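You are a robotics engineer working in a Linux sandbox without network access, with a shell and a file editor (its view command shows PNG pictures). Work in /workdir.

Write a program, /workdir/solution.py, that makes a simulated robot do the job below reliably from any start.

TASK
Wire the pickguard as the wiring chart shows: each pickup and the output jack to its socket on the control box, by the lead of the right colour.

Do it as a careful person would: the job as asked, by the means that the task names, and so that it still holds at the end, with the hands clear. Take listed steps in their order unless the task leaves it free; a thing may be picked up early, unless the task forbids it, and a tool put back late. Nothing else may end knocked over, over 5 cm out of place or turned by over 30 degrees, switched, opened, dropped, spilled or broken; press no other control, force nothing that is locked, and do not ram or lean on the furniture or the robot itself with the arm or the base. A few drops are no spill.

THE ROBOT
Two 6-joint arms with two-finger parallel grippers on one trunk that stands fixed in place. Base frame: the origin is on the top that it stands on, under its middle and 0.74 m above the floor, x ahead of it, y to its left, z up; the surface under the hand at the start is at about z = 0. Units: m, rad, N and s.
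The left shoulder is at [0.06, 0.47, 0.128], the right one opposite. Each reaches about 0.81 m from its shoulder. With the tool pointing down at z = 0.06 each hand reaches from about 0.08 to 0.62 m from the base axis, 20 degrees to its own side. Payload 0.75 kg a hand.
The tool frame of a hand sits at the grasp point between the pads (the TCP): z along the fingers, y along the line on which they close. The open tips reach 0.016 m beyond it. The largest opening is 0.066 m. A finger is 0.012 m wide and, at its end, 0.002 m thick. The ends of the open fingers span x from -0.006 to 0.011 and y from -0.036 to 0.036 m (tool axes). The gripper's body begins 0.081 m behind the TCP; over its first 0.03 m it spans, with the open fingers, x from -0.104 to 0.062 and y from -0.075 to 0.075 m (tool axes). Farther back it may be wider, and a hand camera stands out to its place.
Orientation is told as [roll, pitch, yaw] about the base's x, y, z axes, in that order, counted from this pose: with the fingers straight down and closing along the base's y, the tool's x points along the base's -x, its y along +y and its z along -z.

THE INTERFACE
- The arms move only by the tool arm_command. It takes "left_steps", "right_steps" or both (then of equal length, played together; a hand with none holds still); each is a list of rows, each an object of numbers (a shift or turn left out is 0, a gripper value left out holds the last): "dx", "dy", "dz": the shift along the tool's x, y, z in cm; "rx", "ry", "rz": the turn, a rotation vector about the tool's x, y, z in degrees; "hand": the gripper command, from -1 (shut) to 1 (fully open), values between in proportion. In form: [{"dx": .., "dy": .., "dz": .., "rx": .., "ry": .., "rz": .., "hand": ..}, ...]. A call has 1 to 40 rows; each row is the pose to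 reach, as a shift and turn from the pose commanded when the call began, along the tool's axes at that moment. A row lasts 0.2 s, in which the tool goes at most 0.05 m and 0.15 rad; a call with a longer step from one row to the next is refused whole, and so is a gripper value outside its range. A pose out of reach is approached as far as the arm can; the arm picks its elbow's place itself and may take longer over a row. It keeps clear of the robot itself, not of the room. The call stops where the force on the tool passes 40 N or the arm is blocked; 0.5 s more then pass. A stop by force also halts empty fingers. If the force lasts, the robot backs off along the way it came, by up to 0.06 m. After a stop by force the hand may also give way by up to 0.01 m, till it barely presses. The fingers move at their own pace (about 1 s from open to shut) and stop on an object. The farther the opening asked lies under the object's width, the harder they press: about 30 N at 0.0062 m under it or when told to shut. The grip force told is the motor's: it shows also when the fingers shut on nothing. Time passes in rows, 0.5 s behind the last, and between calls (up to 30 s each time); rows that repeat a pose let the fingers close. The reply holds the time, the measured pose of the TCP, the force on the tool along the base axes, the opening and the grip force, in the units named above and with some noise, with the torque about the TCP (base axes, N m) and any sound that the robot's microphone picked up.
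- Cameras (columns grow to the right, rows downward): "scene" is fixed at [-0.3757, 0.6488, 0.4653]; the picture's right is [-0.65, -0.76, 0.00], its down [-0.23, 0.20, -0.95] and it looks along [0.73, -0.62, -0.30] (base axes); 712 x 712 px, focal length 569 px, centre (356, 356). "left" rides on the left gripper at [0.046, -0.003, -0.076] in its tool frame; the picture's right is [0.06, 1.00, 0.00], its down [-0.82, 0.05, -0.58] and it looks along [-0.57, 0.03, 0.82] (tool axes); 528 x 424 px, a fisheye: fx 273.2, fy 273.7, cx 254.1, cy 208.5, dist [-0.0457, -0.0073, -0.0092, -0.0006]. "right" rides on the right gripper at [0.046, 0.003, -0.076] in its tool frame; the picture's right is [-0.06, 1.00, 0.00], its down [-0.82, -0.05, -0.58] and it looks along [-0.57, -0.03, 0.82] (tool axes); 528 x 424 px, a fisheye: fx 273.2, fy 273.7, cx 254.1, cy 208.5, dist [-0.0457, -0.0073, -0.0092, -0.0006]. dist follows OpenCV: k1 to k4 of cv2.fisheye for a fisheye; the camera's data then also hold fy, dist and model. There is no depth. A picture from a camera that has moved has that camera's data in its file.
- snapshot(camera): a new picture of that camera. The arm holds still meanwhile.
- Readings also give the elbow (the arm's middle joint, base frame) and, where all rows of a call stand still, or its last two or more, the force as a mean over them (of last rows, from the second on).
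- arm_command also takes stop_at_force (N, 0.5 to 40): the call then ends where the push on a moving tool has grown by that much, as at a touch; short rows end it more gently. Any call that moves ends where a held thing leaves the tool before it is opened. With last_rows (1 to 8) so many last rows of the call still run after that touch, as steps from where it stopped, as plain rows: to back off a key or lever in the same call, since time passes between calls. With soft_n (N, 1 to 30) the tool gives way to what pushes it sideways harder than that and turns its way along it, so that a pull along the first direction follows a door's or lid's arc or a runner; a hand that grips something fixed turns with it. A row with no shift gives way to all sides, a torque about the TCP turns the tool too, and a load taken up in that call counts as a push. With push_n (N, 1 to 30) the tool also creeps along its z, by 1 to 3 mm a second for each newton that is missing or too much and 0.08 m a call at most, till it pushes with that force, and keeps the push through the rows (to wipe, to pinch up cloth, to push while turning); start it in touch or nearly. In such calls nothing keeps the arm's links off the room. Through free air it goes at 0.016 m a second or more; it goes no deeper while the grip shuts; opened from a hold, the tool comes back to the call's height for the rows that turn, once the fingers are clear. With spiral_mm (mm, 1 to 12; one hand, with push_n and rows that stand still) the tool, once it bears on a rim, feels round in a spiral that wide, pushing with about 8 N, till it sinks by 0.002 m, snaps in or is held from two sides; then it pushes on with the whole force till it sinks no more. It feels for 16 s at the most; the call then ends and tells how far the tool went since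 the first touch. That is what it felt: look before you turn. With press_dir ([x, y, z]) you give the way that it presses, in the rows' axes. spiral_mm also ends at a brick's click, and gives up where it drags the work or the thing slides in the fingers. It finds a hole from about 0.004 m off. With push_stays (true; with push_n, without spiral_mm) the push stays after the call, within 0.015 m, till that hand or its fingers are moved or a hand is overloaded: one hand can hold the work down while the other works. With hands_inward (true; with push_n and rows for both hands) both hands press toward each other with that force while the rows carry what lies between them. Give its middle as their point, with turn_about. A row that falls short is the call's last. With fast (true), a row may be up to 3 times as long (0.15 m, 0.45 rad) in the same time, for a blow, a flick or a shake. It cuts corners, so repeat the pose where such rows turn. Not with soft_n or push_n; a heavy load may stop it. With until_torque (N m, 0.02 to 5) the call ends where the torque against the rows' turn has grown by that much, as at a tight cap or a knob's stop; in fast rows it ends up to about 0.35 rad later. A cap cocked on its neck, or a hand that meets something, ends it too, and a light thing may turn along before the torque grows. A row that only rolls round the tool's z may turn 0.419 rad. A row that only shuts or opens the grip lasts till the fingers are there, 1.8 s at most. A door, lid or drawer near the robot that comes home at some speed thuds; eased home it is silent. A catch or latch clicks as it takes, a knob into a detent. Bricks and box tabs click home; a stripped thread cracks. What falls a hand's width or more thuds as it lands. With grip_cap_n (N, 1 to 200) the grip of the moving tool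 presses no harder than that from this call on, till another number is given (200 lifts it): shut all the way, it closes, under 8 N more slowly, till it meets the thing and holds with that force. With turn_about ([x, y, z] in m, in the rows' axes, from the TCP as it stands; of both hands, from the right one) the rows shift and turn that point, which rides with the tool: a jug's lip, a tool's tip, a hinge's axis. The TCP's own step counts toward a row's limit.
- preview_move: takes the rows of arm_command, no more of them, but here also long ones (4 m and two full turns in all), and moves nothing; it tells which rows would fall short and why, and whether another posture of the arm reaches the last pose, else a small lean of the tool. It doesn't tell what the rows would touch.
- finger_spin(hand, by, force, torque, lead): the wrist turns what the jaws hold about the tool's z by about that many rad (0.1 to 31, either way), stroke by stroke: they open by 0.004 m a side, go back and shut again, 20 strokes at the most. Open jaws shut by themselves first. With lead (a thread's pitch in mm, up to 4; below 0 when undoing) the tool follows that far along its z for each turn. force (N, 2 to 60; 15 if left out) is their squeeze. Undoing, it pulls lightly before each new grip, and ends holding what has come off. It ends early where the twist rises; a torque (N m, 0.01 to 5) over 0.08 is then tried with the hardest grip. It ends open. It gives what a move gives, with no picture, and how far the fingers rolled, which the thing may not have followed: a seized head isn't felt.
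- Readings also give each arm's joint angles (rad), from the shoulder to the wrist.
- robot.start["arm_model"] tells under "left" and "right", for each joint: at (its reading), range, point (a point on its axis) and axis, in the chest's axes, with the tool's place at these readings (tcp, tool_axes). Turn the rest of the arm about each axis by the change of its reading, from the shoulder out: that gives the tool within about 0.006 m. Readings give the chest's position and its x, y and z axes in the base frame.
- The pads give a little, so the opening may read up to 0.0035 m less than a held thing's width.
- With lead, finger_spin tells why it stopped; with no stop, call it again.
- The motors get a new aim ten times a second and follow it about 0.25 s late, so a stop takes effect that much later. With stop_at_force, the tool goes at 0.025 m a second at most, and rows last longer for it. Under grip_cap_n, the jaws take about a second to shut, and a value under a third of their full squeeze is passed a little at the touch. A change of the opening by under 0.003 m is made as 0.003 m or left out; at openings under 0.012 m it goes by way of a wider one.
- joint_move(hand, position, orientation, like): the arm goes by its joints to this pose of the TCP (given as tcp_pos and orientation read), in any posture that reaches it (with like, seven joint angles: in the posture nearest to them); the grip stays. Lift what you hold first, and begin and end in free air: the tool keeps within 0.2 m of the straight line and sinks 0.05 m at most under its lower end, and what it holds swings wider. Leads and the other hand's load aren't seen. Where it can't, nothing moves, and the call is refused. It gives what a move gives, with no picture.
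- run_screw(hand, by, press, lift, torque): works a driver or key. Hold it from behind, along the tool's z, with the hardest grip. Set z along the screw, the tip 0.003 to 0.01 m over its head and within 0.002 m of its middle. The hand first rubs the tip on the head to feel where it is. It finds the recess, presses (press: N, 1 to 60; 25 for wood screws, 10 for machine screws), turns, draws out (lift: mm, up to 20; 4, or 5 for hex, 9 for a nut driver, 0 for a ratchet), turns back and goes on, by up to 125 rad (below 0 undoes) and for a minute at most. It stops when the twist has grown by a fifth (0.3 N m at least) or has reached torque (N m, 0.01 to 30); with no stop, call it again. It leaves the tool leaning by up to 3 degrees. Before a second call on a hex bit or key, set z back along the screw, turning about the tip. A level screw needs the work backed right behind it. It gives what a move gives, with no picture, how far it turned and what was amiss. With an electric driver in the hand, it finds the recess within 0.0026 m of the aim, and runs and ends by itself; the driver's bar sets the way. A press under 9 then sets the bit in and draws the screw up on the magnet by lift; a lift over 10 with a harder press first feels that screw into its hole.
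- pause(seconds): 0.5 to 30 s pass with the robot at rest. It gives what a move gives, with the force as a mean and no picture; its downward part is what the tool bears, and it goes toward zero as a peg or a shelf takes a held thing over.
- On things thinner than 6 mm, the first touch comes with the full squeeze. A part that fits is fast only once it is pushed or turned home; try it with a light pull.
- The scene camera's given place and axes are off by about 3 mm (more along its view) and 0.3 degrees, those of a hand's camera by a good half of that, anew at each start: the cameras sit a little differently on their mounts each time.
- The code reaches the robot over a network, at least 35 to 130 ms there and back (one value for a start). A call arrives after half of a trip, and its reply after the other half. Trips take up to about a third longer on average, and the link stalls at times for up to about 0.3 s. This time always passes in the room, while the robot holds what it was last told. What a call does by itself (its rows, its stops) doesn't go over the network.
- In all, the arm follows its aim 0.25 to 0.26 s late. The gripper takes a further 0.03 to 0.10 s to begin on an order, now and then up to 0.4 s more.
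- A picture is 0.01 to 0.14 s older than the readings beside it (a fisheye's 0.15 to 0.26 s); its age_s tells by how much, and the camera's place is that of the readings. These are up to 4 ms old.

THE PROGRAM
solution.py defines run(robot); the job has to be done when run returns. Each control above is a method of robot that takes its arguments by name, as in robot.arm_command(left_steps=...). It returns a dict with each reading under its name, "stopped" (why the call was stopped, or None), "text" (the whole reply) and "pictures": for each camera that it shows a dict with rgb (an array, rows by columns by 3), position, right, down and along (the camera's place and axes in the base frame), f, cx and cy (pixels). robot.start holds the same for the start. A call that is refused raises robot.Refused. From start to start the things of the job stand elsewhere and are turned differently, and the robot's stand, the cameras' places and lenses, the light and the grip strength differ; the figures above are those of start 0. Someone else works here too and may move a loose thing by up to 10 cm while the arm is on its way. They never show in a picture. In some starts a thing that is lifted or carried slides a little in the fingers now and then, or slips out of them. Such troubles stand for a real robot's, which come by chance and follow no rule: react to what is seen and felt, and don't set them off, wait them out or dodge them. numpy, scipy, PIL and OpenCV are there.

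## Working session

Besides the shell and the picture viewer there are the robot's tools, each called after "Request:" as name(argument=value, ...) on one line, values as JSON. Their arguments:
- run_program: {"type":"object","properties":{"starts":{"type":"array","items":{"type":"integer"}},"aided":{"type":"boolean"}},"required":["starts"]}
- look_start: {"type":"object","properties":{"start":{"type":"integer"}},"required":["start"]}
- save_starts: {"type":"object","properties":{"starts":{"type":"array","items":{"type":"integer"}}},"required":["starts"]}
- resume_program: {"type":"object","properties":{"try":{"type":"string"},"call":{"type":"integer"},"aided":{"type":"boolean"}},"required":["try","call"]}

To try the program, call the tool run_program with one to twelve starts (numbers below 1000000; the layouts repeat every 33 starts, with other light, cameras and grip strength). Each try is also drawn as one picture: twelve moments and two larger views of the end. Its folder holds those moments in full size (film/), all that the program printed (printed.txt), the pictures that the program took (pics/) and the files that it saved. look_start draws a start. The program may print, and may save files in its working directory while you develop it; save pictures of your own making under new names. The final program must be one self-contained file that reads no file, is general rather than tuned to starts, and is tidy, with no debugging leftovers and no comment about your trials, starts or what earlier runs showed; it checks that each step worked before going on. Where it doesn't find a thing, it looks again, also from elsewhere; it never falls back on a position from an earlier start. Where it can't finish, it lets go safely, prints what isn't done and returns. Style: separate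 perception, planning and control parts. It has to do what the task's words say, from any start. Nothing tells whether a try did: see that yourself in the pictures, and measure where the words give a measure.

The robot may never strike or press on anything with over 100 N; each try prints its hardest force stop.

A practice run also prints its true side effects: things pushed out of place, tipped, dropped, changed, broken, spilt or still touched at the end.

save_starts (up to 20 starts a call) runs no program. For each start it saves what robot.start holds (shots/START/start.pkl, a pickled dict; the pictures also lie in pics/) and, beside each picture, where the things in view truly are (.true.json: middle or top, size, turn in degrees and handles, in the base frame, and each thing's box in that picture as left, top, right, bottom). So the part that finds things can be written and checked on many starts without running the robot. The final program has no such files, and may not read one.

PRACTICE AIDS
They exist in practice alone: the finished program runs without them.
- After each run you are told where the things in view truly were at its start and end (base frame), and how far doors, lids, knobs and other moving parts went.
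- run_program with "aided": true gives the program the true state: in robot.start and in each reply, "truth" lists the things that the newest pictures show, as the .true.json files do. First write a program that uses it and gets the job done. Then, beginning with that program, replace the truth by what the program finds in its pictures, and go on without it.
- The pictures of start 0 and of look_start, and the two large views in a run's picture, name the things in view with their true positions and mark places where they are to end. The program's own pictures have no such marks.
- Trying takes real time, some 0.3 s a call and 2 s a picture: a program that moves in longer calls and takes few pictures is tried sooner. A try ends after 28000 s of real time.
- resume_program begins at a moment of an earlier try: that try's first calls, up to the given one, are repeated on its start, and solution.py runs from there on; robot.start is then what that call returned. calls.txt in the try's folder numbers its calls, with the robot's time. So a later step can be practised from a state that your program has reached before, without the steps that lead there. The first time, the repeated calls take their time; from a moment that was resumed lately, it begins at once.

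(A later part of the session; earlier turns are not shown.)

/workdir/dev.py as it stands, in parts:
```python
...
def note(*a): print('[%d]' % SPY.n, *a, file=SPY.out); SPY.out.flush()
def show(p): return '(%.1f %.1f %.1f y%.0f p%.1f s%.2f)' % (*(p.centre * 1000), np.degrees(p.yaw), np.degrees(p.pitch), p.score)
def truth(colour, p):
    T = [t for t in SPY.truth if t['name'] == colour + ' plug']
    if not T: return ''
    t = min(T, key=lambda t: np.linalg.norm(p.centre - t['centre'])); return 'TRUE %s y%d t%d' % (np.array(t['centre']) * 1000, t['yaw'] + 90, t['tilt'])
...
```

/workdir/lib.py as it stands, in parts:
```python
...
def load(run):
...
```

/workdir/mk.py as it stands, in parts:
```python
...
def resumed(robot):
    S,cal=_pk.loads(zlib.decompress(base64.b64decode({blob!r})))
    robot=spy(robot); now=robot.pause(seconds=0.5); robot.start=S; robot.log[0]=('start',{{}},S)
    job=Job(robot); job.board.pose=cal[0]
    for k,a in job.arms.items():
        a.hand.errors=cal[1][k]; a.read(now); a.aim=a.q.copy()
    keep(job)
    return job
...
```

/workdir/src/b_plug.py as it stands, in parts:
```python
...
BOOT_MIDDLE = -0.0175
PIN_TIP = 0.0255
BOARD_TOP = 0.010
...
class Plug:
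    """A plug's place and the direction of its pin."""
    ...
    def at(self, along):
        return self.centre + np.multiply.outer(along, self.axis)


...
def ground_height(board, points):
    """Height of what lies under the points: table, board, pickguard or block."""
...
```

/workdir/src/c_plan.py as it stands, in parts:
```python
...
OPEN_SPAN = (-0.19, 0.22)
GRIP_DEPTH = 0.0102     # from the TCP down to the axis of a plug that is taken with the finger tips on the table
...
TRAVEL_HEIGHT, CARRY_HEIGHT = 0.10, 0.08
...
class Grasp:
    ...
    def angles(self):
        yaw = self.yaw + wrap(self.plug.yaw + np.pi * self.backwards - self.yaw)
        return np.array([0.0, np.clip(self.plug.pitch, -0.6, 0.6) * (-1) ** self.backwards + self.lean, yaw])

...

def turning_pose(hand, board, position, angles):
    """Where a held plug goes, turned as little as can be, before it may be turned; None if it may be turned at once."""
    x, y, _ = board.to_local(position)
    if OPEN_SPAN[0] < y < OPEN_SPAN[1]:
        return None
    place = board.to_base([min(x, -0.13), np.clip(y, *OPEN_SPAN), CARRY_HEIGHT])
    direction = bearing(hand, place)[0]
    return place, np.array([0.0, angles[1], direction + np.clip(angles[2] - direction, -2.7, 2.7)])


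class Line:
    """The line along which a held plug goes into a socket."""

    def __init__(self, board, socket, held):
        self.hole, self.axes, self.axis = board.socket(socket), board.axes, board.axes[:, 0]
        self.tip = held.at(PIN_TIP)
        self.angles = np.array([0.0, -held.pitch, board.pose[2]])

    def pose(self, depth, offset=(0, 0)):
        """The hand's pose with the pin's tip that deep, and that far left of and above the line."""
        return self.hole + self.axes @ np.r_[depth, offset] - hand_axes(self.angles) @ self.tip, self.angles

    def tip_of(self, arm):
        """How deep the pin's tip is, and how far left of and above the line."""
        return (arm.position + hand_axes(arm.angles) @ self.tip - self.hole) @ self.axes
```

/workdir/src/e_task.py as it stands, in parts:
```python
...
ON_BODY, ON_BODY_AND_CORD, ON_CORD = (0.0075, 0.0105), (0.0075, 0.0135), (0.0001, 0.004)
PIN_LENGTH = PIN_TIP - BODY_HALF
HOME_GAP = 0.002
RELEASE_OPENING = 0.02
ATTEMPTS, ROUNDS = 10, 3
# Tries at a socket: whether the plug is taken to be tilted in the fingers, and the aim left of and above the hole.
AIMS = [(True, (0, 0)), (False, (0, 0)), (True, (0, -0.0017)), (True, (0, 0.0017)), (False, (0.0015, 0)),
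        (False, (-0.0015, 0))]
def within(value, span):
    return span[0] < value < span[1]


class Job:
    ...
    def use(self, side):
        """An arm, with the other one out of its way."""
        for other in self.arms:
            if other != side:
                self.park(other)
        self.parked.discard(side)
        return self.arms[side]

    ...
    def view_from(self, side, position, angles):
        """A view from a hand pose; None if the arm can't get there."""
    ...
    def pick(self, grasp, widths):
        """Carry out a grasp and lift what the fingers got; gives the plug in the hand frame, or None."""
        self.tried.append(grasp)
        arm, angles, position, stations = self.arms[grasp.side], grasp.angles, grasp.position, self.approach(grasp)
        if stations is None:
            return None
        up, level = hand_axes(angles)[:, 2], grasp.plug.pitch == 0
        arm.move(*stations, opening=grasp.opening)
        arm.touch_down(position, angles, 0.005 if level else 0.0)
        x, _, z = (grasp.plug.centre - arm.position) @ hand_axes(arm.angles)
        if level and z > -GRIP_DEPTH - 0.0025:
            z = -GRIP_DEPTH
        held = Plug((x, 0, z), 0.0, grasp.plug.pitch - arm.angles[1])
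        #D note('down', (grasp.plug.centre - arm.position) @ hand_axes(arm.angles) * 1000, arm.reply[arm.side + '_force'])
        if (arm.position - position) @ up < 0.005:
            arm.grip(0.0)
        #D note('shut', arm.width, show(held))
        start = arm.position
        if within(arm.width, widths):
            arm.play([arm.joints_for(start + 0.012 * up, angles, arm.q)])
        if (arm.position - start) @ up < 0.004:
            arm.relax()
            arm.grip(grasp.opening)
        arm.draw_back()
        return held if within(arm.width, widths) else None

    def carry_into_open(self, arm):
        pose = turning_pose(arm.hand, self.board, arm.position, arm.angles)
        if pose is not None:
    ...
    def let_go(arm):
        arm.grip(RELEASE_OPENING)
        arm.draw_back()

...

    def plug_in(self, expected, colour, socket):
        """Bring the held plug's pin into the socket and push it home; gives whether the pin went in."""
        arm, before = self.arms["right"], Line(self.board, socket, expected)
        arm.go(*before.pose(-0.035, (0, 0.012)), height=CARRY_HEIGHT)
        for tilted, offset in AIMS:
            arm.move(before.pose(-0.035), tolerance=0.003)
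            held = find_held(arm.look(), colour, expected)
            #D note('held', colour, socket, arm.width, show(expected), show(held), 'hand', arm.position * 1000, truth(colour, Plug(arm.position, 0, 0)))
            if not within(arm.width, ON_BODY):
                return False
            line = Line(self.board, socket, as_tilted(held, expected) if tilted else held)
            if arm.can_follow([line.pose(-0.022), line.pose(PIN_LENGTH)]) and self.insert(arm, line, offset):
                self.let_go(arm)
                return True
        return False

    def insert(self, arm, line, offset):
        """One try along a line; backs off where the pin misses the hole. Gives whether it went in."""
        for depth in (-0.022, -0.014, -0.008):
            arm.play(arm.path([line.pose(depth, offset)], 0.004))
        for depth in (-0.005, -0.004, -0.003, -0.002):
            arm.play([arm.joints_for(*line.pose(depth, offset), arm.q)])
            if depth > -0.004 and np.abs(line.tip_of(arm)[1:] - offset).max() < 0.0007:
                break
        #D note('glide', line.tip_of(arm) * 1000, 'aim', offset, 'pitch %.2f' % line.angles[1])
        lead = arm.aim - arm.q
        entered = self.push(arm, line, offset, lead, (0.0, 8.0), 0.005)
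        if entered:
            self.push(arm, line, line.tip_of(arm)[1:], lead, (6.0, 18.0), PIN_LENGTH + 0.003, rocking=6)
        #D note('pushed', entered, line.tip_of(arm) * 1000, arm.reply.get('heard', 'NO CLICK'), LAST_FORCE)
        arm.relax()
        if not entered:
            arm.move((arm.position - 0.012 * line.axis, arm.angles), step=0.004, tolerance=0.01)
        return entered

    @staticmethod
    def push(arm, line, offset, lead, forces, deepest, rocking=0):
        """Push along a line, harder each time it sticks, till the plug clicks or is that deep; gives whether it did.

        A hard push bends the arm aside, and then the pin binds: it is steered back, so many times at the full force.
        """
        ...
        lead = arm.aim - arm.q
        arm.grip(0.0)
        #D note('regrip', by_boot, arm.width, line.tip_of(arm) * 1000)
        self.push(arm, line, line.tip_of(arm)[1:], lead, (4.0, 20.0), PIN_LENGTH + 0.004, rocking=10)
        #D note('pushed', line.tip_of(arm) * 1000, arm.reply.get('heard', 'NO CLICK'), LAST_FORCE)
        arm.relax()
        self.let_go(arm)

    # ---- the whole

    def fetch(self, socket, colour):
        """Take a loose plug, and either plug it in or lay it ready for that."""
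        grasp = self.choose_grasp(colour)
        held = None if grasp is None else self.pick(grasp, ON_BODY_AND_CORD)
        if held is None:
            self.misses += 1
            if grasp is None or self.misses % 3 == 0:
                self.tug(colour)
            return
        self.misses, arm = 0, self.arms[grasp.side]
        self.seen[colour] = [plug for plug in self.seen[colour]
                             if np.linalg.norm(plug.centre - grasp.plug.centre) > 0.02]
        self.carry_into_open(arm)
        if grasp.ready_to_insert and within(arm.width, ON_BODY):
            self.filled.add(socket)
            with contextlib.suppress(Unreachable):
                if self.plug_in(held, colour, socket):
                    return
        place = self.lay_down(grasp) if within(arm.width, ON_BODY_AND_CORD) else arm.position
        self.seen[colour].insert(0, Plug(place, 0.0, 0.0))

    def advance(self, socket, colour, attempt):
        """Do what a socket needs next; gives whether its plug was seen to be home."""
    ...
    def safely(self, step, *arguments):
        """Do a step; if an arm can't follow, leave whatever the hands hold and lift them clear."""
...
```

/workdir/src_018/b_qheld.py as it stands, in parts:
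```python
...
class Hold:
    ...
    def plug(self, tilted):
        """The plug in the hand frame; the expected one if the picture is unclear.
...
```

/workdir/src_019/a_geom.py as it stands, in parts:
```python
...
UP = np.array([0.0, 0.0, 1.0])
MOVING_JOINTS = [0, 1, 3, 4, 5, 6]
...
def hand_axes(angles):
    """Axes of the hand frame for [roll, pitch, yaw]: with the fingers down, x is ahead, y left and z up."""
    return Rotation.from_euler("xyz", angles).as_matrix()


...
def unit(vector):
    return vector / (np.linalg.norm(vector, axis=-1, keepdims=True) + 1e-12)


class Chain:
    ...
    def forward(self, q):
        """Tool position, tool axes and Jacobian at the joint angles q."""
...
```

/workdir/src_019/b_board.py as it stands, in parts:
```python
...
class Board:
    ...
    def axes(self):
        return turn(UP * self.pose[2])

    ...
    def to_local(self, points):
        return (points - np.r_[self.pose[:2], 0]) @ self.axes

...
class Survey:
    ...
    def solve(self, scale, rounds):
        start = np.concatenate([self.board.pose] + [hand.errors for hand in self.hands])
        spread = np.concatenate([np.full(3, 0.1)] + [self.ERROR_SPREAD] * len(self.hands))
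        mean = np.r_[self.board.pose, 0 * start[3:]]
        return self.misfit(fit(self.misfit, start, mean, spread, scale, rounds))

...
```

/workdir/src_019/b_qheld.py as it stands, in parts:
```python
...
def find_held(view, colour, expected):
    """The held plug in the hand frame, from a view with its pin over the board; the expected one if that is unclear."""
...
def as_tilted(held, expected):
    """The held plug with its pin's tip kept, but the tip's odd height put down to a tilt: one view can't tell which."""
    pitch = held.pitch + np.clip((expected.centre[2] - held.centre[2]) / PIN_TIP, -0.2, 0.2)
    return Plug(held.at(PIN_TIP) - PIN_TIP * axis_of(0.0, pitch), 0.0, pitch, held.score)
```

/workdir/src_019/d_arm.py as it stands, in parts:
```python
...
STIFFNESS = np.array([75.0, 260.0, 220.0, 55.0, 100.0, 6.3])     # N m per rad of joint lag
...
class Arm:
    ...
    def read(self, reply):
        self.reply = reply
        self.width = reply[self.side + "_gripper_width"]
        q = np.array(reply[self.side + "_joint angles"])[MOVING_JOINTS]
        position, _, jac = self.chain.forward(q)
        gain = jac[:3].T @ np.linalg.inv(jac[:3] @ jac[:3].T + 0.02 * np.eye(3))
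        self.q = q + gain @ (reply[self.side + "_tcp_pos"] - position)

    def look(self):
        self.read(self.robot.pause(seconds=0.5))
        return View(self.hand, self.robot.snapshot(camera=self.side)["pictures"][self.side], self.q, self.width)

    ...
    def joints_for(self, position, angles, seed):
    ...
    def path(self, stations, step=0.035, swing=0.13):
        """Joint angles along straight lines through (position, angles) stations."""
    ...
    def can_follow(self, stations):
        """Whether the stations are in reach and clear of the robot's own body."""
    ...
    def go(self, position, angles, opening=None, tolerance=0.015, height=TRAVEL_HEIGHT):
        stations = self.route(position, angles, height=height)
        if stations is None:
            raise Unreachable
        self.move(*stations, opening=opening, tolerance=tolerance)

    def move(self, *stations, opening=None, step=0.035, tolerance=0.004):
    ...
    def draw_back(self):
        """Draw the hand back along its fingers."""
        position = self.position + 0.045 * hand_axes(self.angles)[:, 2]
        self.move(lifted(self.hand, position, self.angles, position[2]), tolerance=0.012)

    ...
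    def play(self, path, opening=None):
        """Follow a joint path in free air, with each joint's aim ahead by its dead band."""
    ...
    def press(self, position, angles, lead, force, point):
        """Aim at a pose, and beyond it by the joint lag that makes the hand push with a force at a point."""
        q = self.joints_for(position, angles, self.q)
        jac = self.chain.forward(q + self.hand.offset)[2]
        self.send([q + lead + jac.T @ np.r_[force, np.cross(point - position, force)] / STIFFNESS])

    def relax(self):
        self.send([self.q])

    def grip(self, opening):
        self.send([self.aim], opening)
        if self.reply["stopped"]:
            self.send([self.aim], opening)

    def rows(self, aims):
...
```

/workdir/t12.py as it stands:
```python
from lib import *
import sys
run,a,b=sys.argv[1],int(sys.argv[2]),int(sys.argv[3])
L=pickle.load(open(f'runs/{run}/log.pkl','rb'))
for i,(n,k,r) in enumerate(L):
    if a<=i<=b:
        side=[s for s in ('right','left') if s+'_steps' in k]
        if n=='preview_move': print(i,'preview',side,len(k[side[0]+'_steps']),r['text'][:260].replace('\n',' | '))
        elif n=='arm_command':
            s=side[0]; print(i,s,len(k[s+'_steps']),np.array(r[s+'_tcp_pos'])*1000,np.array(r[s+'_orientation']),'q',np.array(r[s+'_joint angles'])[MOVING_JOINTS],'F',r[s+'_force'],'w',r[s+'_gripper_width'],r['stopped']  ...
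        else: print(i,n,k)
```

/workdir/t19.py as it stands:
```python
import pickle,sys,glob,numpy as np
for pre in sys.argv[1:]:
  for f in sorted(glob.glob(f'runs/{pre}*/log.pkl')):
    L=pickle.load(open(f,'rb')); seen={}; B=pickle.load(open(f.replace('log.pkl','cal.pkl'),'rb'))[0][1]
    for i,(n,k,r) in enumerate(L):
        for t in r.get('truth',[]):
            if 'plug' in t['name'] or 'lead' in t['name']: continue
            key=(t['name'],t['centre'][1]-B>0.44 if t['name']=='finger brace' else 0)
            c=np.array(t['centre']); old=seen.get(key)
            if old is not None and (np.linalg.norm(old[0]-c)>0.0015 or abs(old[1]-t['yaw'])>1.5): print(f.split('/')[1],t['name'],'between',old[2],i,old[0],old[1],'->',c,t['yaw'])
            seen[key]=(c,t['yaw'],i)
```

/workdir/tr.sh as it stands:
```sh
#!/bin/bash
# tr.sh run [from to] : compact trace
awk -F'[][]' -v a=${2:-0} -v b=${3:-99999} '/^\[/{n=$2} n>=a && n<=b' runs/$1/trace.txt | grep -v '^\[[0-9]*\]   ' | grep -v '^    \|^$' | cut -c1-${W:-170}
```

```bash
cd /workdir && cat > t20.py <<'EOF'
from lib import *
run=sys.argv[1]; a,b_=int(sys.argv[2]),int(sys.argv[3])
L,H,V,b=load(run); h=H['right']; ch=h.chain; np.set_printoptions(precision=1)
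q0=None
for i in range(a,b_+1):
    n,k,r=L[i]
    if 'right_tcp_pos' not in r: continue
    q=np.array(r['right_joint angles'])[MOVING_JOINTS]; p,ax,J=ch.forward(q)
    if q0 is None: q0=q; p0=np.array(r['right_tcp_pos']); cum=np.zeros(6); print(q)
    if n=='arm_command':
        row=k['right_steps'][-1]; d=np.r_[ax@[row['dx']/100,row['dy']/100,row['dz']/100],ax@np.radians([row['rx'],row['ry'],row['rz']])]; cum=cum+d
    print(i,'cmd',cum[:3]*1000,'got',(np.array(r['right_tcp_pos'])-p0)*1000,'qcmd',np.linalg.solve(J,cum)*1000,'q',(q-q0)*1000,r['right_force'])
EOF
python3 t20.py 023_start16 973 985; python3 t20.py 023_start16 954 965
```

```text
[1.  0.7 1.  0.  1.4 1. ]
973 cmd [ 5.3 -0.8  0.9] got [0. 0. 0.] qcmd [ -9.8   7.9 -17.5   1.4  10.1  -9. ] q [0. 0. 0. 0. 0. 0.] [-8.9, -14.5, -1.4]
974 cmd [ 8.2 -0.5  0.6] got [2.6 0.6 0.9] qcmd [-14.6  11.7 -23.2   2.8   7.5 -13.8] q [ -5.   7. -15.   0.   9.  -3.] [-8.0, -14.9, -2.4]
975 cmd [ 8.9  0.5 17. ] got [3.2 1.1 2.4] qcmd [-14.7 -25.8 -10.    3.   -2.3 -17.3] q [-7.  0. -7.  5. -5. -8.] [9.7, 18.1, -0.5]
976 cmd [ 6.3  1.8 -0.4] got [ 3.   2.2 -1.9] qcmd [ -7.7  15.8 -27.7  -2.2   6.4 -17.4] q [ -3.  12. -15.   0.  -1.  -8.] [-8.6, -14.4, -0.7]
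977 cmd [10.7  1.1 20.1] got [4.7 1.3 1.3] qcmd [-17.8 -22.5 -26.4   5.1  10.3 -17.5] q [-10.   7. -17.   7.   2.  -8.] [0.7, 1.1, -5.9]
978 cmd [12.7  0.7 18.4] got [5.5 1.8 4.4] qcmd [-19.2 -13.7 -36.9  -0.8  16.8 -23. ] q [-10.   7. -27.   9.  11. -10.] [-2.9, -4.2, -4.9]
979 cmd [13.4  0.7 18.4] got [5.3 2.4 6. ] qcmd [-20.4 -11.8 -40.3  -0.8  18.3 -24.2] q [-10.   7. -31.   9.  14. -10.] [-4.7, -5.9, -4.3]
980 cmd [20.7 -2.9 18.9] got [5.4 2.5 6.3] qcmd [-32.6 -12.7 -40.3  -7.5  15.6 -24.1] q [-10.   7. -33.   9.  14. -15.] [-0.2, 3.5, -3.1]
981 cmd [28.2 -6.4 19.3] got [5.4 2.5 6.4] qcmd [-45.4 -13.  -41.2 -14.4  13.4 -24.5] q [-10.   7. -33.   7.  14. -15.] [-4.7, 0.4, -2.9]
982 cmd [ 35.6 -10.   19.7] got [5.5 2.5 6.5] qcmd [-58.  -13.7 -41.4 -21.4  10.9 -24.7] q [ -9.   7. -33.   5.  16. -15.] [-10.3, -6.7, -6.0]
983 cmd [ 43.1 -13.6  20. ] got [5.5 2.5 8.6] qcmd [-70.6 -13.5 -43.  -28.4   9.  -25.2] q [ -9.   7. -40.   5.  25. -19.] [-14.8, -9.6, -6.7]
984 cmd [ 7.9  0.4 16.7] got [5.  2.9 8.7] qcmd [-14.2 -10.4 -36.9   5.7  27.7 -25.6] q [ -9.   7. -40.   7.  23. -17.] [-0.7, -0.5, -1.2]
985 cmd [-5.6  1.6 23.9] got [-8.6  3.7  8.4] qcmd [  8.7 -54.3  18.    5.2   1.2  -1. ] q [ 14. -21.   9.   7.   0.   6.] [9.9, 17.2, -0.4]
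[1.  0.7 1.  0.  1.4 1. ]
954 cmd [7.2 2.  3.4] got [0. 0. 0.] qcmd [ -9.9   6.2 -22.3   0.3   0.2  -8.4] q [0. 0. 0. 0. 0. 0.] [-7.9, -14.7, -1.0]
955 cmd [ 8.7 -2.6  0.5] got [ 4.5 -3.8 -1.2] qcmd [-14.7  11.6 -22.7  -4.3  14.5 -13.7] q [-12.   0.   4.   0.   0.  -9.] [1.5, 3.7, 1.9]
956 cmd [8.6 1.3 2.7] got [ 3.1 -3.8 -1. ] qcmd [-10.3  19.  -43.8  -6.3  22.2 -13.7] q [-9.  3. -2. -3.  8. -6.] [-7.4, -13.3, -0.6]
957 cmd [9.1 2.2 0.5] got [ 4.3 -0.9 -2.7] qcmd [-10.3  26.4 -50.2  -6.3  22.6 -17. ] q [ -7.  14. -17.  -5.  10.  -6.] [-7.9, -13.7, -1.0]
958 cmd [11.1  0.2 17.6] got [ 4.1 -2.   0. ] qcmd [-18.5 -11.7 -37.9   3.   23.8 -21.3] q [-11.  10. -19.   0.  15. -11.] [10.5, 18.1, -1.3]
959 cmd [13.1 -0.9 14.5] got [ 5.8 -2.3  0.4] qcmd [-22.   -6.2 -37.5   0.7  21.4 -23. ] q [-12.  10. -17.   2.  14. -14.] [5.9, 11.7, -1.2]
960 cmd [14.7 -0.9 14.5] got [ 5.8 -2.1  0.5] qcmd [-24.5  -2.7 -43.9   0.8  24.2 -25.6] q [-12.   9. -17.   2.  12. -16.] [7.3, 14.6, -0.3]
961 cmd [22.1 -4.4 15. ] got [ 5.9 -2.5  0.6] qcmd [-37.   -3.1 -45.   -5.9  22.1 -25.3] q [-14.   9. -17.   2.  14. -18.] [-1.0, 3.9, -3.5]
962 cmd [29.5 -7.9 15.5] got [ 5.8 -2.7  2. ] qcmd [-49.7  -3.1 -46.8 -12.8  20.3 -25.2] q [-14.   9. -22.   2.  22. -19.] [-7.7, -5.9, -5.4]
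963 cmd [ 36.8 -11.4  16. ] got [ 5.9 -2.7  2.1] qcmd [-62.1  -3.9 -47.  -19.7  17.7 -24.7] q [-14.   9. -22.   2.  22. -19.] [-9.1, -4.5, -4.6]
964 cmd [ 44.3 -15.   16.3] got [ 5.9 -2.6  2.3] qcmd [-74.7  -4.  -48.  -26.5  15.5 -24.6] q [-14.   9. -24.   2.  22. -18.] [-13.7, -8.8, -4.6]
965 cmd [11.5 -0.6 13.2] got [ 5.6 -3.   2.8] qcmd [-19.6  -0.2 -44.3   1.7  29.7 -25.4] q [-14.   9. -24.   0.  28. -16.] [-4.8, -7.8, -3.7]
```

```bash
cd /workdir && awk -F'[][]' '$2>=800 && $2<=846' runs/023_start16/trace.txt | cut -c1-200 | tail -24; python3 - <<'EOF'
import pickle,numpy as np
np.set_printoptions(precision=1,suppress=True,linewidth=200)
T=pickle.load(open('/workdir/tries.pkl','rb'))
print('misses on line (err<1.5 at contact):')
for t in T:
    p=t['path']; i=np.argmax(p[:,1]>-1.0) if (p[:,1]>-1.0).any() else -1
    if not t['ok'] and np.hypot(*(p[i,2:4]-t['aim']))<1.5: print(t['run'][4:],t['n'],t['sock'],t['k'],t['aim'],'contact',p[i,1:4],'end',p[-1,1:4],'pitch',t['pitch'])
EOF
```

```text
[810]   push 0.0 [0. 0.] [ 0.19  1.16 -0.47] [-8.6, -14.3, -2.0] 0.0092 
[811]   push 2.0 [0. 0.] [ 0.53  1.23 -0.61] [-5.9, -4.7, 2.7] 0.0092 
[812]   push 4.0 [0. 0.] [ 1.04  0.85 -0.9 ] [-14.0, -17.8, 0.3] 0.0092 
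[813]   push 6.0 [0. 0.] [ 4.52 -0.13 -1.12] [-6.9, -2.9, 0.2] 0.0092 
[814]   push 6.0 [0. 0.] [ 7.1   0.04 -1.22] [-16.3, -17.4, -0.4] 0.0092 
[815]   push 6.0 [0. 0.] [ 7.2   0.19 -1.24] [-18.5, -19.9, 1.1] 0.0092 
[816]   push 8.0 [0. 0.] [ 7.24  0.26 -1.28] [-19.3, -18.7, 1.2] 0.0092 
[817]   push 10.0 [0. 0.] [ 7.54  0.2  -1.42] [-22.4, -20.0, 1.9] 0.0092 
[818]   push 12.0 [0. 0.] [ 7.87  0.29 -1.22] [-12.7, -1.9, 5.4] 0.0092 
[819]   push 14.0 [0. 0.] [ 8.08  0.35 -1.34] [-19.5, -9.4, 3.8] 0.0092 
[820]   push 16.0 [-0.78  0.3 ] [ 8.47  0.31 -1.52] [-16.5, -0.7, 4.7] 0.0092 
[821]   push 18.0 [-1.46  1.05] [ 9.86 -0.03 -1.65] [-19.4, -2.0, 2.7] 0.0092 
[822]   push 18.0 [-1.46  1.05] [10.08 -0.09 -1.75] [-21.5, -3.8, 2.0] 0.0092 
[823]   push 18.0 [-1.14  2.39] [10.22 -0.12 -1.7 ] [-30.2, -17.4, -4.2] 0.0092 
[824]   push 18.0 [-0.73  3.59] [10.29 -0.01 -1.71] [-31.1, -19.1, -4.3] 0.0092 
[825]   push 18.0 [-0.6   4.81] [10.38 -0.04 -1.7 ] [-25.2, -9.5, -0.7] 0.0092 
[826]   push 18.0 [-0.39  6.  ] [10.74  0.17 -1.51] [-32.7, -23.1, -6.8] 0.0092 
[827]   push 18.0 [-0.73  6.  ] [10.56  0.18 -1.46] [4.3, 7.3, 2.9] 0.0092 
[828]   push 18.0 [-1.09  6.  ] [10.56  0.18 -1.46] [4.2, 6.2, 2.7] 0.0092 
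[828] pushed True [10.56  0.18 -1.46] NO CLICK 18.0
[831] move fell short [-0.06  0.02  0.  ] ['chest position: [0.0001, 0.0, 0.128]', 'chest axes: [[1.0, 0.0, 0.0], [0.0, 1.0, 0.0], [0.0, 0.0, 1.0]]']
[835] gap NECK [3.74 0.42 2.  ] [0.04]
[839] gap NECK [ -1.84   0.5  -19.4 ] [0.06]
[844] gap NECK [  6.75  -0.96 -65.78] [0.07]
misses on line (err<1.5 at contact):
start12 1814 N 0 [0. 0.] contact [ 0.1 -0.8  0.1] end [2.8 0.4 0.4] pitch 0.0
start12 2047 NECK 1 [0. 0.] contact [-0.2  0.9  0.4] end [ 0.2  1.5 -0.1] pitch -0.0
start8 471 JACK 0 [0. 0.] contact [-0.6 -0.9  0.8] end [ 0.4 -0.3  1.8] pitch 0.01
start8 491 JACK 1 [0. 0.] contact [ 0.3  0.1 -0.8] end [ 1.1 -0.4 -1. ] pitch 0.01
start8 530 JACK 3 [0.  1.7] contact [-0.3  0.1  3. ] end [-0.2  0.2  3.4] pitch 0.01
start8 548 JACK 4 [1.5 0. ] contact [-0.5  1.6 -0.4] end [-0.2  1.7 -1.3] pitch 0.01
start9 437 OUT 0 [0. 0.] contact [-0.6 -0.2 -1.3] end [ 0.2  0.1 -0.7] pitch 0.0
start9 789 NECK 0 [0. 0.] contact [-0.  -0.9  0.5] end [4.5 0.8 0.4] pitch -0.0
start13 322 MIDDLE 0 [0. 0.] contact [-2.9  0.8 -0.2] end [-2.9  0.8 -0.2] pitch 0.05
start13 686 NECK 1 [0. 0.] contact [-0.9 -0.2 -1. ] end [-0.8 -0.3 -0.9] pitch -0.0
start13 703 NECK 2 [ 0.  -1.7] contact [-0.6  0.1 -1.5] end [-0.3  0.5 -1.7] pitch -0.02
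start14 496 JACK 0 [0. 0.] contact [-0.3  1.4 -0.4] end [-0.2  1.5 -0.5] pitch -0.0
start14 515 JACK 1 [0. 0.] contact [-0.2  1.4  0.5] end [0.2 1.4 0.5] pitch -0.0
start14 535 JACK 2 [ 0.  -1.7] contact [-0.   1.2 -2. ] end [-0.   2.1 -2.8] pitch -0.0
start15 337 MIDDLE 1 [0. 0.] contact [-0.9  0.4 -0.2] end [-0.8  0.5 -0.4] pitch 0.0
start16 190 BRIDGE 0 [0. 0.] contact [-0.5 -0.9  0.8] end [-0.2 -0.6  2. ] pitch 0.0
start16 276 M 0 [0. 0.] contact [-1.   0.7  1. ] end [-1.   0.7  1. ] pitch 0.05
start16 359 MIDDLE 0 [0. 0.] contact [-1.1  0.2 -0.1] end [-1.1  0.2 -0.1] pitch 0.06
start16 693 N 0 [0. 0.] contact [-0.6 -0.5  0.9] end [-0.4 -0.1  2.5] pitch -0.0
start16 937 NECK 2 [ 0.  -1.7] contact [-0.9  0.1 -2.1] end [-0.3  0.6 -1.6] pitch -0.01
start16 996 NECK 5 [-1.5  0. ] contact [-0.9 -2.1 -0.3] end [ 3.5 -0.4 -0. ] pitch -0.01
start19 127 B 0 [0. 0.] contact [ 0.1 -0.3 -0.9] end [ 0.1 -0.3 -0.9] pitch 0.0
start19 780 N 0 [0. 0.] contact [ 0.2 -0.5 -0.8] end [ 0.6  0.6 -1.3] pitch -0.02
start19 921 NECK 2 [ 0.  -1.7] contact [ 0.6  0.1 -1.7] end [ 3.8  0.6 -4.3] pitch 0.01
start20 230 BRIDGE 2 [ 0.  -1.7] contact [-1.2  1.3 -2.3] end [-1.2  1.3 -2.3] pitch -0.04
start20 318 M 0 [0. 0.] contact [-0.7  0.3 -0.3] end [-0.1  0.4 -0.1] pitch -0.0
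start20 355 M 2 [ 0.  -1.7] contact [-2.1  1.3 -2.2] end [-2.1  1.3 -2.2] pitch 0.0
start20 740 N 0 [0. 0.] contact [-1.   0.5 -0.3] end [ 0.2  0.9 -0.7] pitch -0.0
start21 129 B 0 [0. 0.] contact [-0.9  0.3 -0.2] end [1.  0.6 0.8] pitch -0.0
start22 127 B 0 [0. 0.] contact [-0.3  1.3  0. ] end [-0.3  1.3  0.1] pitch -0.03
start22 145 B 1 [0. 0.] contact [-0.5 -0.6 -0.6] end [ 0.2  0.3 -0.2] pitch 0.0
start22 164 B 2 [ 0.  -1.7] contact [-0.5  0.4 -2. ] end [-0.3  1.6 -3.2] pitch -0.01
start22 381 M 0 [0. 0.] contact [-1.9 -0.1 -1.1] end [-1.9 -0.1 -1.1] pitch -0.0
start22 463 MIDDLE 0 [0. 0.] contact [-0.8  0.9  0.3] end [-0.9  1.3  0.3] pitch -0.03
start22 753 N 0 [0. 0.] contact [-0.1  0.9 -0.1] end [-0.1  1.2 -0.1] pitch -0.02
start22 771 N 1 [0. 0.] contact [-0.  -0.4 -0.6] end [ 0.4  0.3 -0. ] pitch 0.0
start22 791 N 2 [ 0.  -1.7] contact [-0.7  0.4 -1.3] end [-0.6  0.8 -2.2] pitch -0.01
```

```bash
cd /workdir && python3 t12.py 023_start16 824 836 | cut -c1-330; python3 t20.py 023_start16 824 832 | cut -c1-60; python3 t12.py 023_start20 851 856 | cut -c1-250
```

```text
824 right 1 [337.8  -0.4  54.3] [0.03 0.03 0.01] q [1.02 0.76 0.99 0.04 1.39 1.01] F [-31.1, -19.1, -4.3] w 0.0092   | 
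825 right 1 [337.9  -0.4  54.3] [0.03 0.03 0.  ] q [1.02 0.76 0.99 0.04 1.39 1.01] F [-25.2, -9.5, -0.7] w 0.0092   | 
826 right 1 [338.3  -0.1  54.4] [0.03 0.03 0.  ] q [1.02 0.76 0.99 0.04 1.4  1.01] F [-32.7, -23.1, -6.8] w 0.0092   | 
827 right 1 [338.1  -0.1  54.4] [0.02 0.03 0.  ] q [1.02 0.76 0.99 0.04 1.4  1.01] F [4.3, 7.3, 2.9] w 0.0092   | 
828 right 1 [338.1  -0.1  54.4] [0.02 0.03 0.  ] q [1.02 0.76 0.99 0.04 1.4  1.01] F [4.2, 6.2, 2.7] w 0.0092   | 
829 right 2 [261.1  32.6  55.1] [0.03 0.08 0.12] q [1.16 0.76 0.99 0.09 1.42 1.02] F [2.4, 7.7, 0.8] w 0.0092   | 
830 right 1 [268.6  28.8  55.1] [0.03 0.09 0.1 ] q [1.14 0.76 0.99 0.09 1.42 1.02] F [2.1, 4.1, -0.3] w 0.0202   | 
831 right 3 [210.3  47.  101.5] [0.   0.1  0.21] q [1.25 0.75 0.84 0.09 1.6  1.04] F [0.0, 0.7, -5.0] w 0.0202   | 
832 preview ['right'] 4 every row is in reach
833 right 6 [382.2   0.1 104.4] [0.04 0.14 0.02] q [0.92 1.06 0.25 0.14 1.89 0.95] F [-4.7, -6.4, 0.4] w 0.0661   | 
834 pause {'seconds': 0.5}
835 snapshot {'camera': 'right'}
836 preview ['right'] 6 every row is in reach
[1.  0.8 1.  0.  1.4 1. ]
824 cmd [-0.1  1.3  2.1] got [0. 0. 0.] qcmd [ 1.2 -2.1 -3.3
825 cmd [0.2 2.  4.1] got [0.1 0.  0. ] qcmd [ 1.4 -4.4 -5.8
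826 cmd [0.4 2.9 6.1] got [0.5 0.3 0.1] qcmd [ 1.9 -6.5 -8.7
827 cmd [1.4 2.2 5.9] got [0.3 0.3 0.1] qcmd [-0.  -5.6 -9.6
828 cmd [1.8 1.6 5.7] got [0.3 0.3 0.1] qcmd [-1.1 -6.  -8.2
829 cmd [-74.8  23.8  11.7] got [-76.7  33.    0.8] qcmd [12
830 cmd [-74.8  23.8  11.7] got [-69.2  29.2   0.8] qcmd [12
831 cmd [-130.7   39.    71.5] got [-127.5   47.4   47.2] qc
851 right 1 [386.5  -2.2  48.7] [-0.01  0.01  0.02] q [ 0.96  0.91  0.71 -0.    1.53  0.94] F [-15.1, 4.3, 7.4] w 0.009   | 
852 right 1 [386.6  -2.1  48.5] [-0.01  0.    0.02] q [ 0.96  0.91  0.71 -0.    1.53  0.94] F [-11.4, 14.0, 9.1] w 0.009   | 
853 right 1 [386.6  -2.4  48. ] [-0.01  0.    0.02] q [ 0.96  0.91  0.72 -0.01  1.52  0.94] F [2.5, 2.7, 1.1] w 0.009 stopped in row 1 (right hand): the arm was blocked; the commanded pose is now the measured one  | 
854 right 1 [386.6  -2.4  48. ] [-0.01  0.    0.02] q [ 0.96  0.91  0.72 -0.01  1.52  0.94] F [2.6, 3.9, 1.6] w 0.009   | 
855 right 1 [386.7  -2.4  47.9] [-0.01  0.    0.02] q [ 0.96  0.91  0.72 -0.01  1.52  0.94] F [6.5, 8.7, 2.8] w 0.0201   | 
856 right 2 [384.9  -2.7  88.3] [-0.02  0.01  0.02] q [ 0.96  0.92  0.57 -0.    1.68  0.94] F [-11.7, -18.0, -4.0] w 0.0201   | 
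```

```bash
cd /workdir && python3 - <<'EOF'
import pickle,glob,numpy as np,collections,re
L=pickle.load(open('runs/023_start16/log.pkl','rb'))
for i in (826,827):
    r=L[i][2]; print(L[i][1]); print([l for l in r['text'].split('\n') if not l.startswith(('left','chest'))]); print([k for k in r if not k.startswith(('left','right','chest'))], r['time']-L[i-1][2]['time'])
C=collections.Counter()
for f in glob.glob('runs/02[3]*/log.pkl')+glob.glob('runs/01[89]*/log.pkl'):
    for n,k,r in pickle.load(open(f,'rb'))[1:]:
        if n!='arm_command': continue
        for l in r['text'].split('\n'):
            if not re.match(r'(left_|right_|chest|time)',l): C[re.sub(r'[\d.]+','#',l)[:170]]+=1
for l,c in C.most_common(): print(c,l)
EOF
```

```text
{'right_steps': [{'dx': -0.014988385449312046, 'dy': 0.09258884156031533, 'dz': -0.19772572327527907, 'rx': -0.2442498263698392, 'ry': -0.14108720053765303, 'rz': -0.06483399199076671}]}
['time: 661.8', 'right_tcp_pos: [0.3383, -0.0001, 0.0544]', 'right_orientation: [0.025, 0.028, 0.003]', 'right_force: [-32.7, -23.1, -6.8]', 'right_ft_torque: [0.32, 0.4, -0.11]', 'right_gripper_width: 0.0092', 'right_finger_force: 24.2', 'right_joint angles: [1.023, 0.756, 0.0, 0.986, 0.037, 1.395, 1.012]', 'right_elbow: [0.1898, -0.257, 0.305]', "right joints allow a turn about the tool's z of: [1.92, -4.014]"]
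['stopped', 'text', 'time', 'pictures'] 0.7999999999999545
{'right_steps': [{'dx': -0.09500926306690138, 'dy': -0.065830576482496, 'dz': 0.01786919496494948, 'rx': 0.07309176445700721, 'ry': 0.0008262161914655715, 'rz': 0.10595566614903361}]}
['time: 663.0', 'right_tcp_pos: [0.3381, -0.0001, 0.0544]', 'right_orientation: [0.021, 0.026, 0.004]', 'right_force: [4.3, 7.3, 2.9]', 'right_ft_torque: [-0.24, 0.07, 0.0]', 'right_gripper_width: 0.0092', 'right_finger_force: 23.6', 'right_joint angles: [1.025, 0.756, 0.0, 0.986, 0.035, 1.395, 1.014]', 'right_elbow: [0.1898, -0.257, 0.305]', "right joints allow a turn about the tool's z of: [1.92, -4.014]"]
['stopped', 'text', 'time', 'pictures'] 1.2000000000000455
14581 right joints allow a turn about the tool's z of: [#, -#]
3693 stops so far: #, the hardest at # N
1368 left joints allow a turn about the tool's z of: [#, -#]
201 heard: snap
34 stopped in row # (right hand): the force on the tool passed its limit at # N (the readings are from after the stop); the commanded pose is now the measured one
30 stops so far: #
13 right joints allow a turn about the tool's z of: [#, #]
3 stopped in row # (right hand): the arm was blocked; the commanded pose is now the measured one
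2 right hand out of reach, approached as far as the arm can: row # (row #: the arm would meet the robot's body; short by # m and # rad)
1 right hand out of reach, approached as far as the arm can: row # (row #: the arm is stretched; short by # m and # rad)
1 heard: pop
1 right hand out of reach, approached as far as the arm can: row # (row #: the arm can't take that pose from this posture; short by # m and # rad)
```

```bash
cd /workdir
python3 - <<'EOF'
def sub(f,a,b):
    s=open('src/'+f).read(); assert s.count(a)==1,(f,a,s.count(a)); open('src/'+f,'w').write(s.replace(a,b))
s=open('src/c_plan.py').read()
s=s[:s.index('class Line:')]+'''class Line:
    """The line along which a held plug goes into a socket, aimed so far left of and above the hole."""

    def __init__(self, board, socket, held, aim=(0, 0)):
        self.axes, self.axis = board.axes, board.axes[:, 0]
        self.hole = board.socket(socket) + self.axes[:, 1:] @ aim
        self.tip = held.at(PIN_TIP)
        self.angles = np.array([0.0, -held.pitch, board.pose[2]])

    def pose(self, depth, above=0.0):
        """The hand's pose with the pin's tip that deep, and that far above the line."""
        return self.hole + depth * self.axis + above * UP - hand_axes(self.angles) @ self.tip, self.angles

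    def tip_of(self, arm):
        """How deep the pin's tip is, and how far left of and above the line."""
        return (arm.position + hand_axes(arm.angles) @ self.tip - self.hole) @ self.axes

    def stray(self, arm):
        return np.linalg.norm(self.tip_of(arm)[1:])

    def centre_on(self, arm):
        """Shift the line sideways to where the pin is."""
        self.hole = self.hole + self.axes[:, 1:] @ self.tip_of(arm)[1:]
'''
open('src/c_plan.py','w').write(s)
sub('c_plan.py','''def turning_pose(''','''def sliding_pose(board, position, angles, plug):
    """Where a held plug is drawn before it is lifted, so that its cord leaves the other work alone; or None."""
    x, y, _ = plug.axis @ board.axes
    way = board.axes @ unit(np.array([x, min(y, 0.0), 0.0]))
    lane = position + np.outer(np.linspace(0, 0.08, 9), way)[:, None] + np.outer((-0.02, 0.02), np.cross(UP, way))
    if board.to_local(position)[1] < OPEN_SPAN[1] or x > -0.5 or ground_height(board, lane).max() > BOARD_TOP:
        return None
    return position + 0.05 * way, angles


def turning_pose(''')
sub('d_arm.py','''        """Aim at a pose, and beyond it by the joint lag that makes the hand push with a force at a point."""
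''','''        """Aim at a pose, and beyond it by the joint lag that makes the hand push with a force at a point.

        Gives whether the arm keeps that up. An overloaded arm may drop its aim without a stop being told.
        """
''')
sub('d_arm.py','''np.cross(point - position, force)] / STIFFNESS])
''','''np.cross(point - position, force)] / STIFFNESS])
        asked = STIFFNESS[0] * (self.aim[0] - self.q[0])
        borne = -jac[:, 0] @ np.r_[self.reply[self.side + "_force"], self.reply[self.side + "_ft_torque"]]
        #D note('  torque %.2f %.2f' % (asked, borne))
        if abs(asked) > 2 and borne / asked < 0.4:
            #D note('DROPPED AIM', asked, borne)
            self.aim = self.q.copy()
            return False
        return not self.reply["stopped"]
''')
s=open('src/e_task.py').read()
a=s.index('    def plug_in('); b=s.index('    # ---- the whole')
s=s[:a]+'''    def plug_in(self, expected, colour, socket):
        """Bring the held plug's pin into the socket and push it home; gives whether the pin went in."""
        arm, before = self.arms["right"], Line(self.board, socket, expected)
        arm.go(*before.pose(-0.035, 0.012), height=CARRY_HEIGHT)
        for tilted, aim in AIMS:
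            arm.move(before.pose(-0.035), tolerance=0.003)
            held = find_held(arm.look(), colour, expected)
            #D note('held', colour, socket, arm.width, show(expected), show(held), 'hand', arm.position * 1000, truth(colour, Plug(arm.position, 0, 0)), 'aim', aim)
            if not within(arm.width, ON_BODY):
                return False
            line = Line(self.board, socket, as_tilted(held, expected) if tilted else held, aim)
            if arm.can_follow([line.pose(-0.022), line.pose(PIN_LENGTH)]) and self.enter(arm, line):
                self.let_go(arm)
                return True
        return False

    def enter(self, arm, line):
        """Try one line, again where the arm strays from it; backs off if the pin misses. Gives whether it went in."""
        arm.play(arm.path([line.pose(-0.022)], 0.004))
        for tries_left in reversed(range(4)):
            self.glide(arm, line)
            #D note('glide', line.tip_of(arm) * 1000, 'aim (0, 0)', 'pitch %.2f' % line.angles[1])
            if tries_left and line.stray(arm) > 0.0014:
                continue
            lead = arm.aim - arm.q
            entered = self.push(arm, line, lead, (0.0, 8.0), 0.005)
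            if entered:
                line.centre_on(arm)
                self.push(arm, line, lead, (6.0, 18.0), PIN_LENGTH + 0.003, rocking=6)
            #D note('pushed', entered, line.tip_of(arm) * 1000, arm.reply.get('heard', 'NO CLICK'), LAST_FORCE)
            strayed = line.stray(arm) > HOLE_REACH
            arm.relax()
            if entered:
                return True
            arm.move((arm.position - 0.012 * line.axis, arm.angles), step=0.004, tolerance=0.01)
            if not strayed:
                break
        return False

    @staticmethod
    def glide(arm, line):
        """Bring the pin up to the socket in ever shorter steps."""
        for depth in (-0.014, -0.008):
            arm.play(arm.path([line.pose(depth)], 0.004))
        for depth in (-0.005, -0.004, -0.003, -0.002):
            arm.play([arm.joints_for(*line.pose(depth), arm.q)])
            if depth > -0.004 and line.stray(arm) < 0.0008:
                return

    @staticmethod
    def push(arm, line, lead, forces, deepest, rocking=0):
        """Push along a line, harder each time it sticks, till the plug clicks or is that deep; gives whether it did.

        A hard push bends the arm aside, and then the pin binds: it is steered back, so many times at the full force.
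        """
        force, steering = forces[0], np.zeros(2)
        for _ in range(40):
            before = line.tip_of(arm)[0]
            pressing = arm.press(*line.pose(before + 0.002), lead, line.axes @ np.r_[force, steering], line.hole)
            tip = line.tip_of(arm)
            #D global LAST_FORCE; LAST_FORCE = force; note('  push', force, steering, tip * 1000, arm.reply['right_force'], arm.width, arm.reply.get('heard', ''))
            if tip[0] > deepest or "snap" in str(arm.reply.get("heard", "")):
                return True
            if not pressing or arm.width < 0.002 or (tip[0] < 0.0015 and line.stray(arm) > HOLE_REACH):
                return False
            if tip[0] - before < 0.0007:
                rocking -= force >= forces[1]
                if rocking < 0:
                    return False
                if force >= 14:
                    steering = np.clip(steering - 2500 * tip[1:], -6, 6)
                force = min(force + 2, forces[1])
        return False

    def push_home(self, socket, gap, by_boot):
        """Take a plug that hangs in its socket anew, by its body or behind its shoulder, and push it home."""
        arm = self.use("right")
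        line = Line(self.board, socket, Plug((-BOOT_MIDDLE * by_boot, 0, -GRIP_DEPTH), 0.0, 0.0))
        depth = PIN_LENGTH - gap
        arm.go(*line.pose(depth - 0.006, 0.03), opening=RELEASE_OPENING, height=CARRY_HEIGHT)
        arm.move(line.pose(depth - 0.006), tolerance=0.002)
        for back in (0.003, 0.0):
            arm.play([arm.joints_for(*line.pose(depth - back), arm.q)])
        lead = arm.aim - arm.q
        arm.grip(0.0)
        #D note('regrip', by_boot, arm.width, line.tip_of(arm) * 1000)
        line.centre_on(arm)
        self.push(arm, line, lead, (4.0, 20.0), PIN_LENGTH + 0.004, rocking=10)
        #D note('pushed', line.tip_of(arm) * 1000, arm.reply.get('heard', 'NO CLICK'), LAST_FORCE)
        arm.relax()
        self.let_go(arm)

'''+s[b:]
open('src/e_task.py','w').write(s)
sub('e_task.py','HOME_GAP = 0.002\n','HOME_GAP = 0.002\nHOLE_REACH = 0.0023     # how far off its middle a hole still takes the pin\n')
sub('e_task.py','''        if (arm.position - start) @ up < 0.004:
            arm.relax()
            arm.grip(grasp.opening)
        arm.draw_back()
        return held if within(arm.width, widths) else None

    def carry_into_open(self, arm):
        pose = turning_pose(''','''        if (arm.position - start) @ up > 0.004 and within(arm.width, widths):
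            return held
        arm.relax()
        arm.grip(grasp.opening)
        arm.draw_back()
        return None

    def carry_into_open(self, grasp):
        arm = self.arms[grasp.side]
        pose = sliding_pose(self.board, arm.position, arm.angles, grasp.plug)
        if pose is not None and arm.can_follow([pose]):
            arm.move(pose, step=0.01, tolerance=0.01)
        arm.draw_back()
        pose = turning_pose(''')
sub('e_task.py','        self.carry_into_open(arm)\n','        self.carry_into_open(grasp)\n')
EOF
python3 build.py final && python3 lint.py | grep -v 'unused local'
cat > x/e5.py <<'EOF'
def _run(robot):
    job=resumed(robot); job.parked={'right'}
    job.filled={'B','BRIDGE','M','MIDDLE','OUT','JACK'}
    job.seen['white']=[Plug((0.3,0.17,0.005),4.2,0,0.9)]
    job.advance('N','white',0)
    job.view_from('left',(0.30,0.2,0.16),(0,0.1,0))
    for socket in ('N','NECK'):
        for attempt in range(6):
            if job.safely(job.advance,socket,'white',attempt): break
EOF
python3 mk.py 023_start14 x/e5.py
```

```text
unused globals []
unused attrs set()
```

Request:
resume_program(try="023_start14", call=578, aided=true)

```text
start 14: the program ran to its end; ended at 745 s after 264 calls; force stops 0; side effects: none; picture: runs/024_start14/film.png
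truly, at the start (base frame, m): white lead middle [0.418, 0.228, 0.002]; white plug middle [0.351, 0.15, 0.005], turned 127.0 degrees; white plug middle [0.325, 0.183, 0.005], turned 127.0 degrees; yellow lead middle [0.211, -0.143, 0.002]; yellow plug middle [0.155, -0.068, 0.005], turned 23.0 degrees; yellow plug middle [0.194, -0.052, 0.005], turned 23.0 degrees; blue lead middle [0.273, -0.321, 0.002]; blue plug middle [0.253, -0.243, 0.005], turned -1.0 degrees; blue plug middle [0.295, -0.243, 0.005], turned -1.0 degrees; red lead middle [0.294, -0.477, 0.002]; red plug middle [0.22, -0.463, 0.005], turned 63.0 degrees; red plug middle [0.239, -0.425, 0.005], turned 63.0 degrees; long tone bar middle [0.315, 0.37, 0.007], turned 0.0 degrees; bridge plate middle [0.435, 0.31, 0.01], turned 0.0 degrees; plate rest middle [0.435, 0.31, 0.004], turned -90.0 degrees; short tone bar middle [0.305, 0.33, 0.006], turned 0.0 degrees
truly, at the end (base frame, m): white lead middle [0.316, -0.088, 0.046]; white plug middle [0.393, 0.0, 0.039], turned -90.0 degrees; white plug middle [0.393, -0.166, 0.039], turned -90.0 degrees; yellow lead middle [0.312, -0.127, 0.02]; yellow plug middle [0.393, -0.053, 0.039], turned -90.0 degrees; yellow plug middle [0.393, -0.2, 0.038], turned -90.0 degrees; blue lead middle [0.324, -0.172, 0.023]; blue plug middle [0.393, -0.106, 0.039], turned -90.0 degrees; blue plug middle [0.393, -0.234, 0.039], turned -90.0 degrees; red lead middle [0.367, -0.315, 0.025]; red plug middle [0.393, -0.36, 0.039], turned -90.0 degrees; red plug middle [0.393, -0.268, 0.038], turned -90.0 degrees; long tone bar middle [0.315, 0.37, 0.007], turned 0.0 degrees; short tone bar middle [0.305, 0.33, 0.006], turned 0.0 degrees; finger brace middle [0.29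, 0.29, 0.005], turned 0.0 degrees; wiring chart middle [0.634, -0.16, 0.133], turned -90.0 degrees
```

```bash
cd /workdir && python3 t19.py 024; W=120 ./tr.sh 024_start14 | grep -v 'inspect\|search'; grep torque runs/024_start14/trace.txt | awk '{printf "%s/%s ",$3,$4}'; python3 - <<'EOF'
import pickle
L=pickle.load(open('/workdir/runs/024_start14/log.pkl','rb'))
print([(i,t['centre'],t['yaw']) for i,(n,k,r) in enumerate(L) for t in r.get('truth',[]) if t['name']=='bridge plate'][-3:])
EOF
```

```text
[18] grasp left True 0 [0.   0.   0.67] 0.0 0.022 cost 1.61 blocked 0.00
[31] down [ -0.43   1.15 -10.95] [-1.7, 2.0, 3.5]
[32] shut 0.0092 (-0.4 0.0 -10.2 y0 p0.1 s0.00)
[55] laid [222.1  -33.94  16.74] [-0.    0.01 -2.09] 0.0092
[82] grasp right False 0 [0.   0.   2.77] 0.0 0.022 cost -0.63 blocked 0.00
[97] down [ 0.65  1.51 -9.  ] [1.5, 2.8, 4.9]
[98] shut 0.0095 (0.7 0.0 -10.2 y0 p0.0 s0.00)
[106] held white N 0.0095 (0.7 0.0 -10.2 y0 p0.0 s0.00) (-0.3 0.4 -10.2 y0 p0.0 s0.71) hand [ 342.28 -164.36   48.08] TR
[114] glide [-1.85 -0.72 -0.9 ] aim (0, 0) pitch -0.00
[127] pushed True [13.76  0.1   0.43] snap 14.0
[134] gap N [-0.07  0.82 14.68] [1.]
[153] grasp left False 0 [0.   0.   0.93] 0.0 0.022 cost 1.31 blocked 0.00
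[154] grasp left True 0 [ 0.    0.   -2.21] 0.0 0.022 cost 1.31 blocked 0.00
[166] down [ -0.33   0.17 -11.08] [2.9, -3.9, 2.8]
[167] shut 0.0092 (-0.3 0.0 -10.2 y0 p-0.1 s0.00)
[173] laid [222.49  -4.75  16.64] [ 0.01 -0.    0.  ] 0.0088
[194] grasp right False 0 [0. 0. 1.] 0.0 0.022 cost -0.89 blocked 0.00
[208] down [-0.07 -0.26 -8.69] [0.4, 0.7, 2.1]
[209] shut 0.0088 (-0.1 0.0 -10.2 y0 p0.0 s0.00)
[216] held white NECK 0.0088 (-0.1 0.0 -10.2 y0 p0.0 s0.00) (-1.3 0.4 -10.2 y0 p0.0 s0.92) hand [340.76   2.41  48.92] T
[224] glide [-2.19  0.44 -2.38] aim (0, 0) pitch -0.00
[230] glide [-3.78 -1.02 -3.49] aim (0, 0) pitch -0.00
[236] glide [-1.18  0.76  0.42] aim (0, 0) pitch -0.00
[237] pushed False [-1.03 -1.56 -2.07] NO CLICK 0.0
[245] glide [-1.62  0.3   1.4 ] aim (0, 0) pitch -0.00
[257] pushed True [13.18  0.2   0.33] snap 14.0
[264] gap NECK [-1.43  1.34 38.88] [0.93]
-0.24/-0.12 -0.34/-0.12 -0.46/-0.19 -0.80/-1.10 -1.03/-1.05 -1.58/-2.19 -1.89/-1.79 -2.09/-2.24 -2.17/-1.73 -2.85/-3.04 -3.50/-3.02 -4.06/-4.17 -4.41/-4.80 -0.30/0.04 -0.38/-0.67 -0.47/-0.39 -1.34/-1.66 -2.10/-1.54 -2.39/-1.75 -3.25/-2.38 -3.91/-3.48 -3.36/-2.90 -4.31/-3.69 -5.24/-5.34 -6.16/-5.65 -6.73/-7.18 [(190, [0.435, 0.31, 0.01], 0.0), (194, [0.435, 0.31, 0.01], 0.0), (216, [0.435, 0.31, 0.01], 0.0)]
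```

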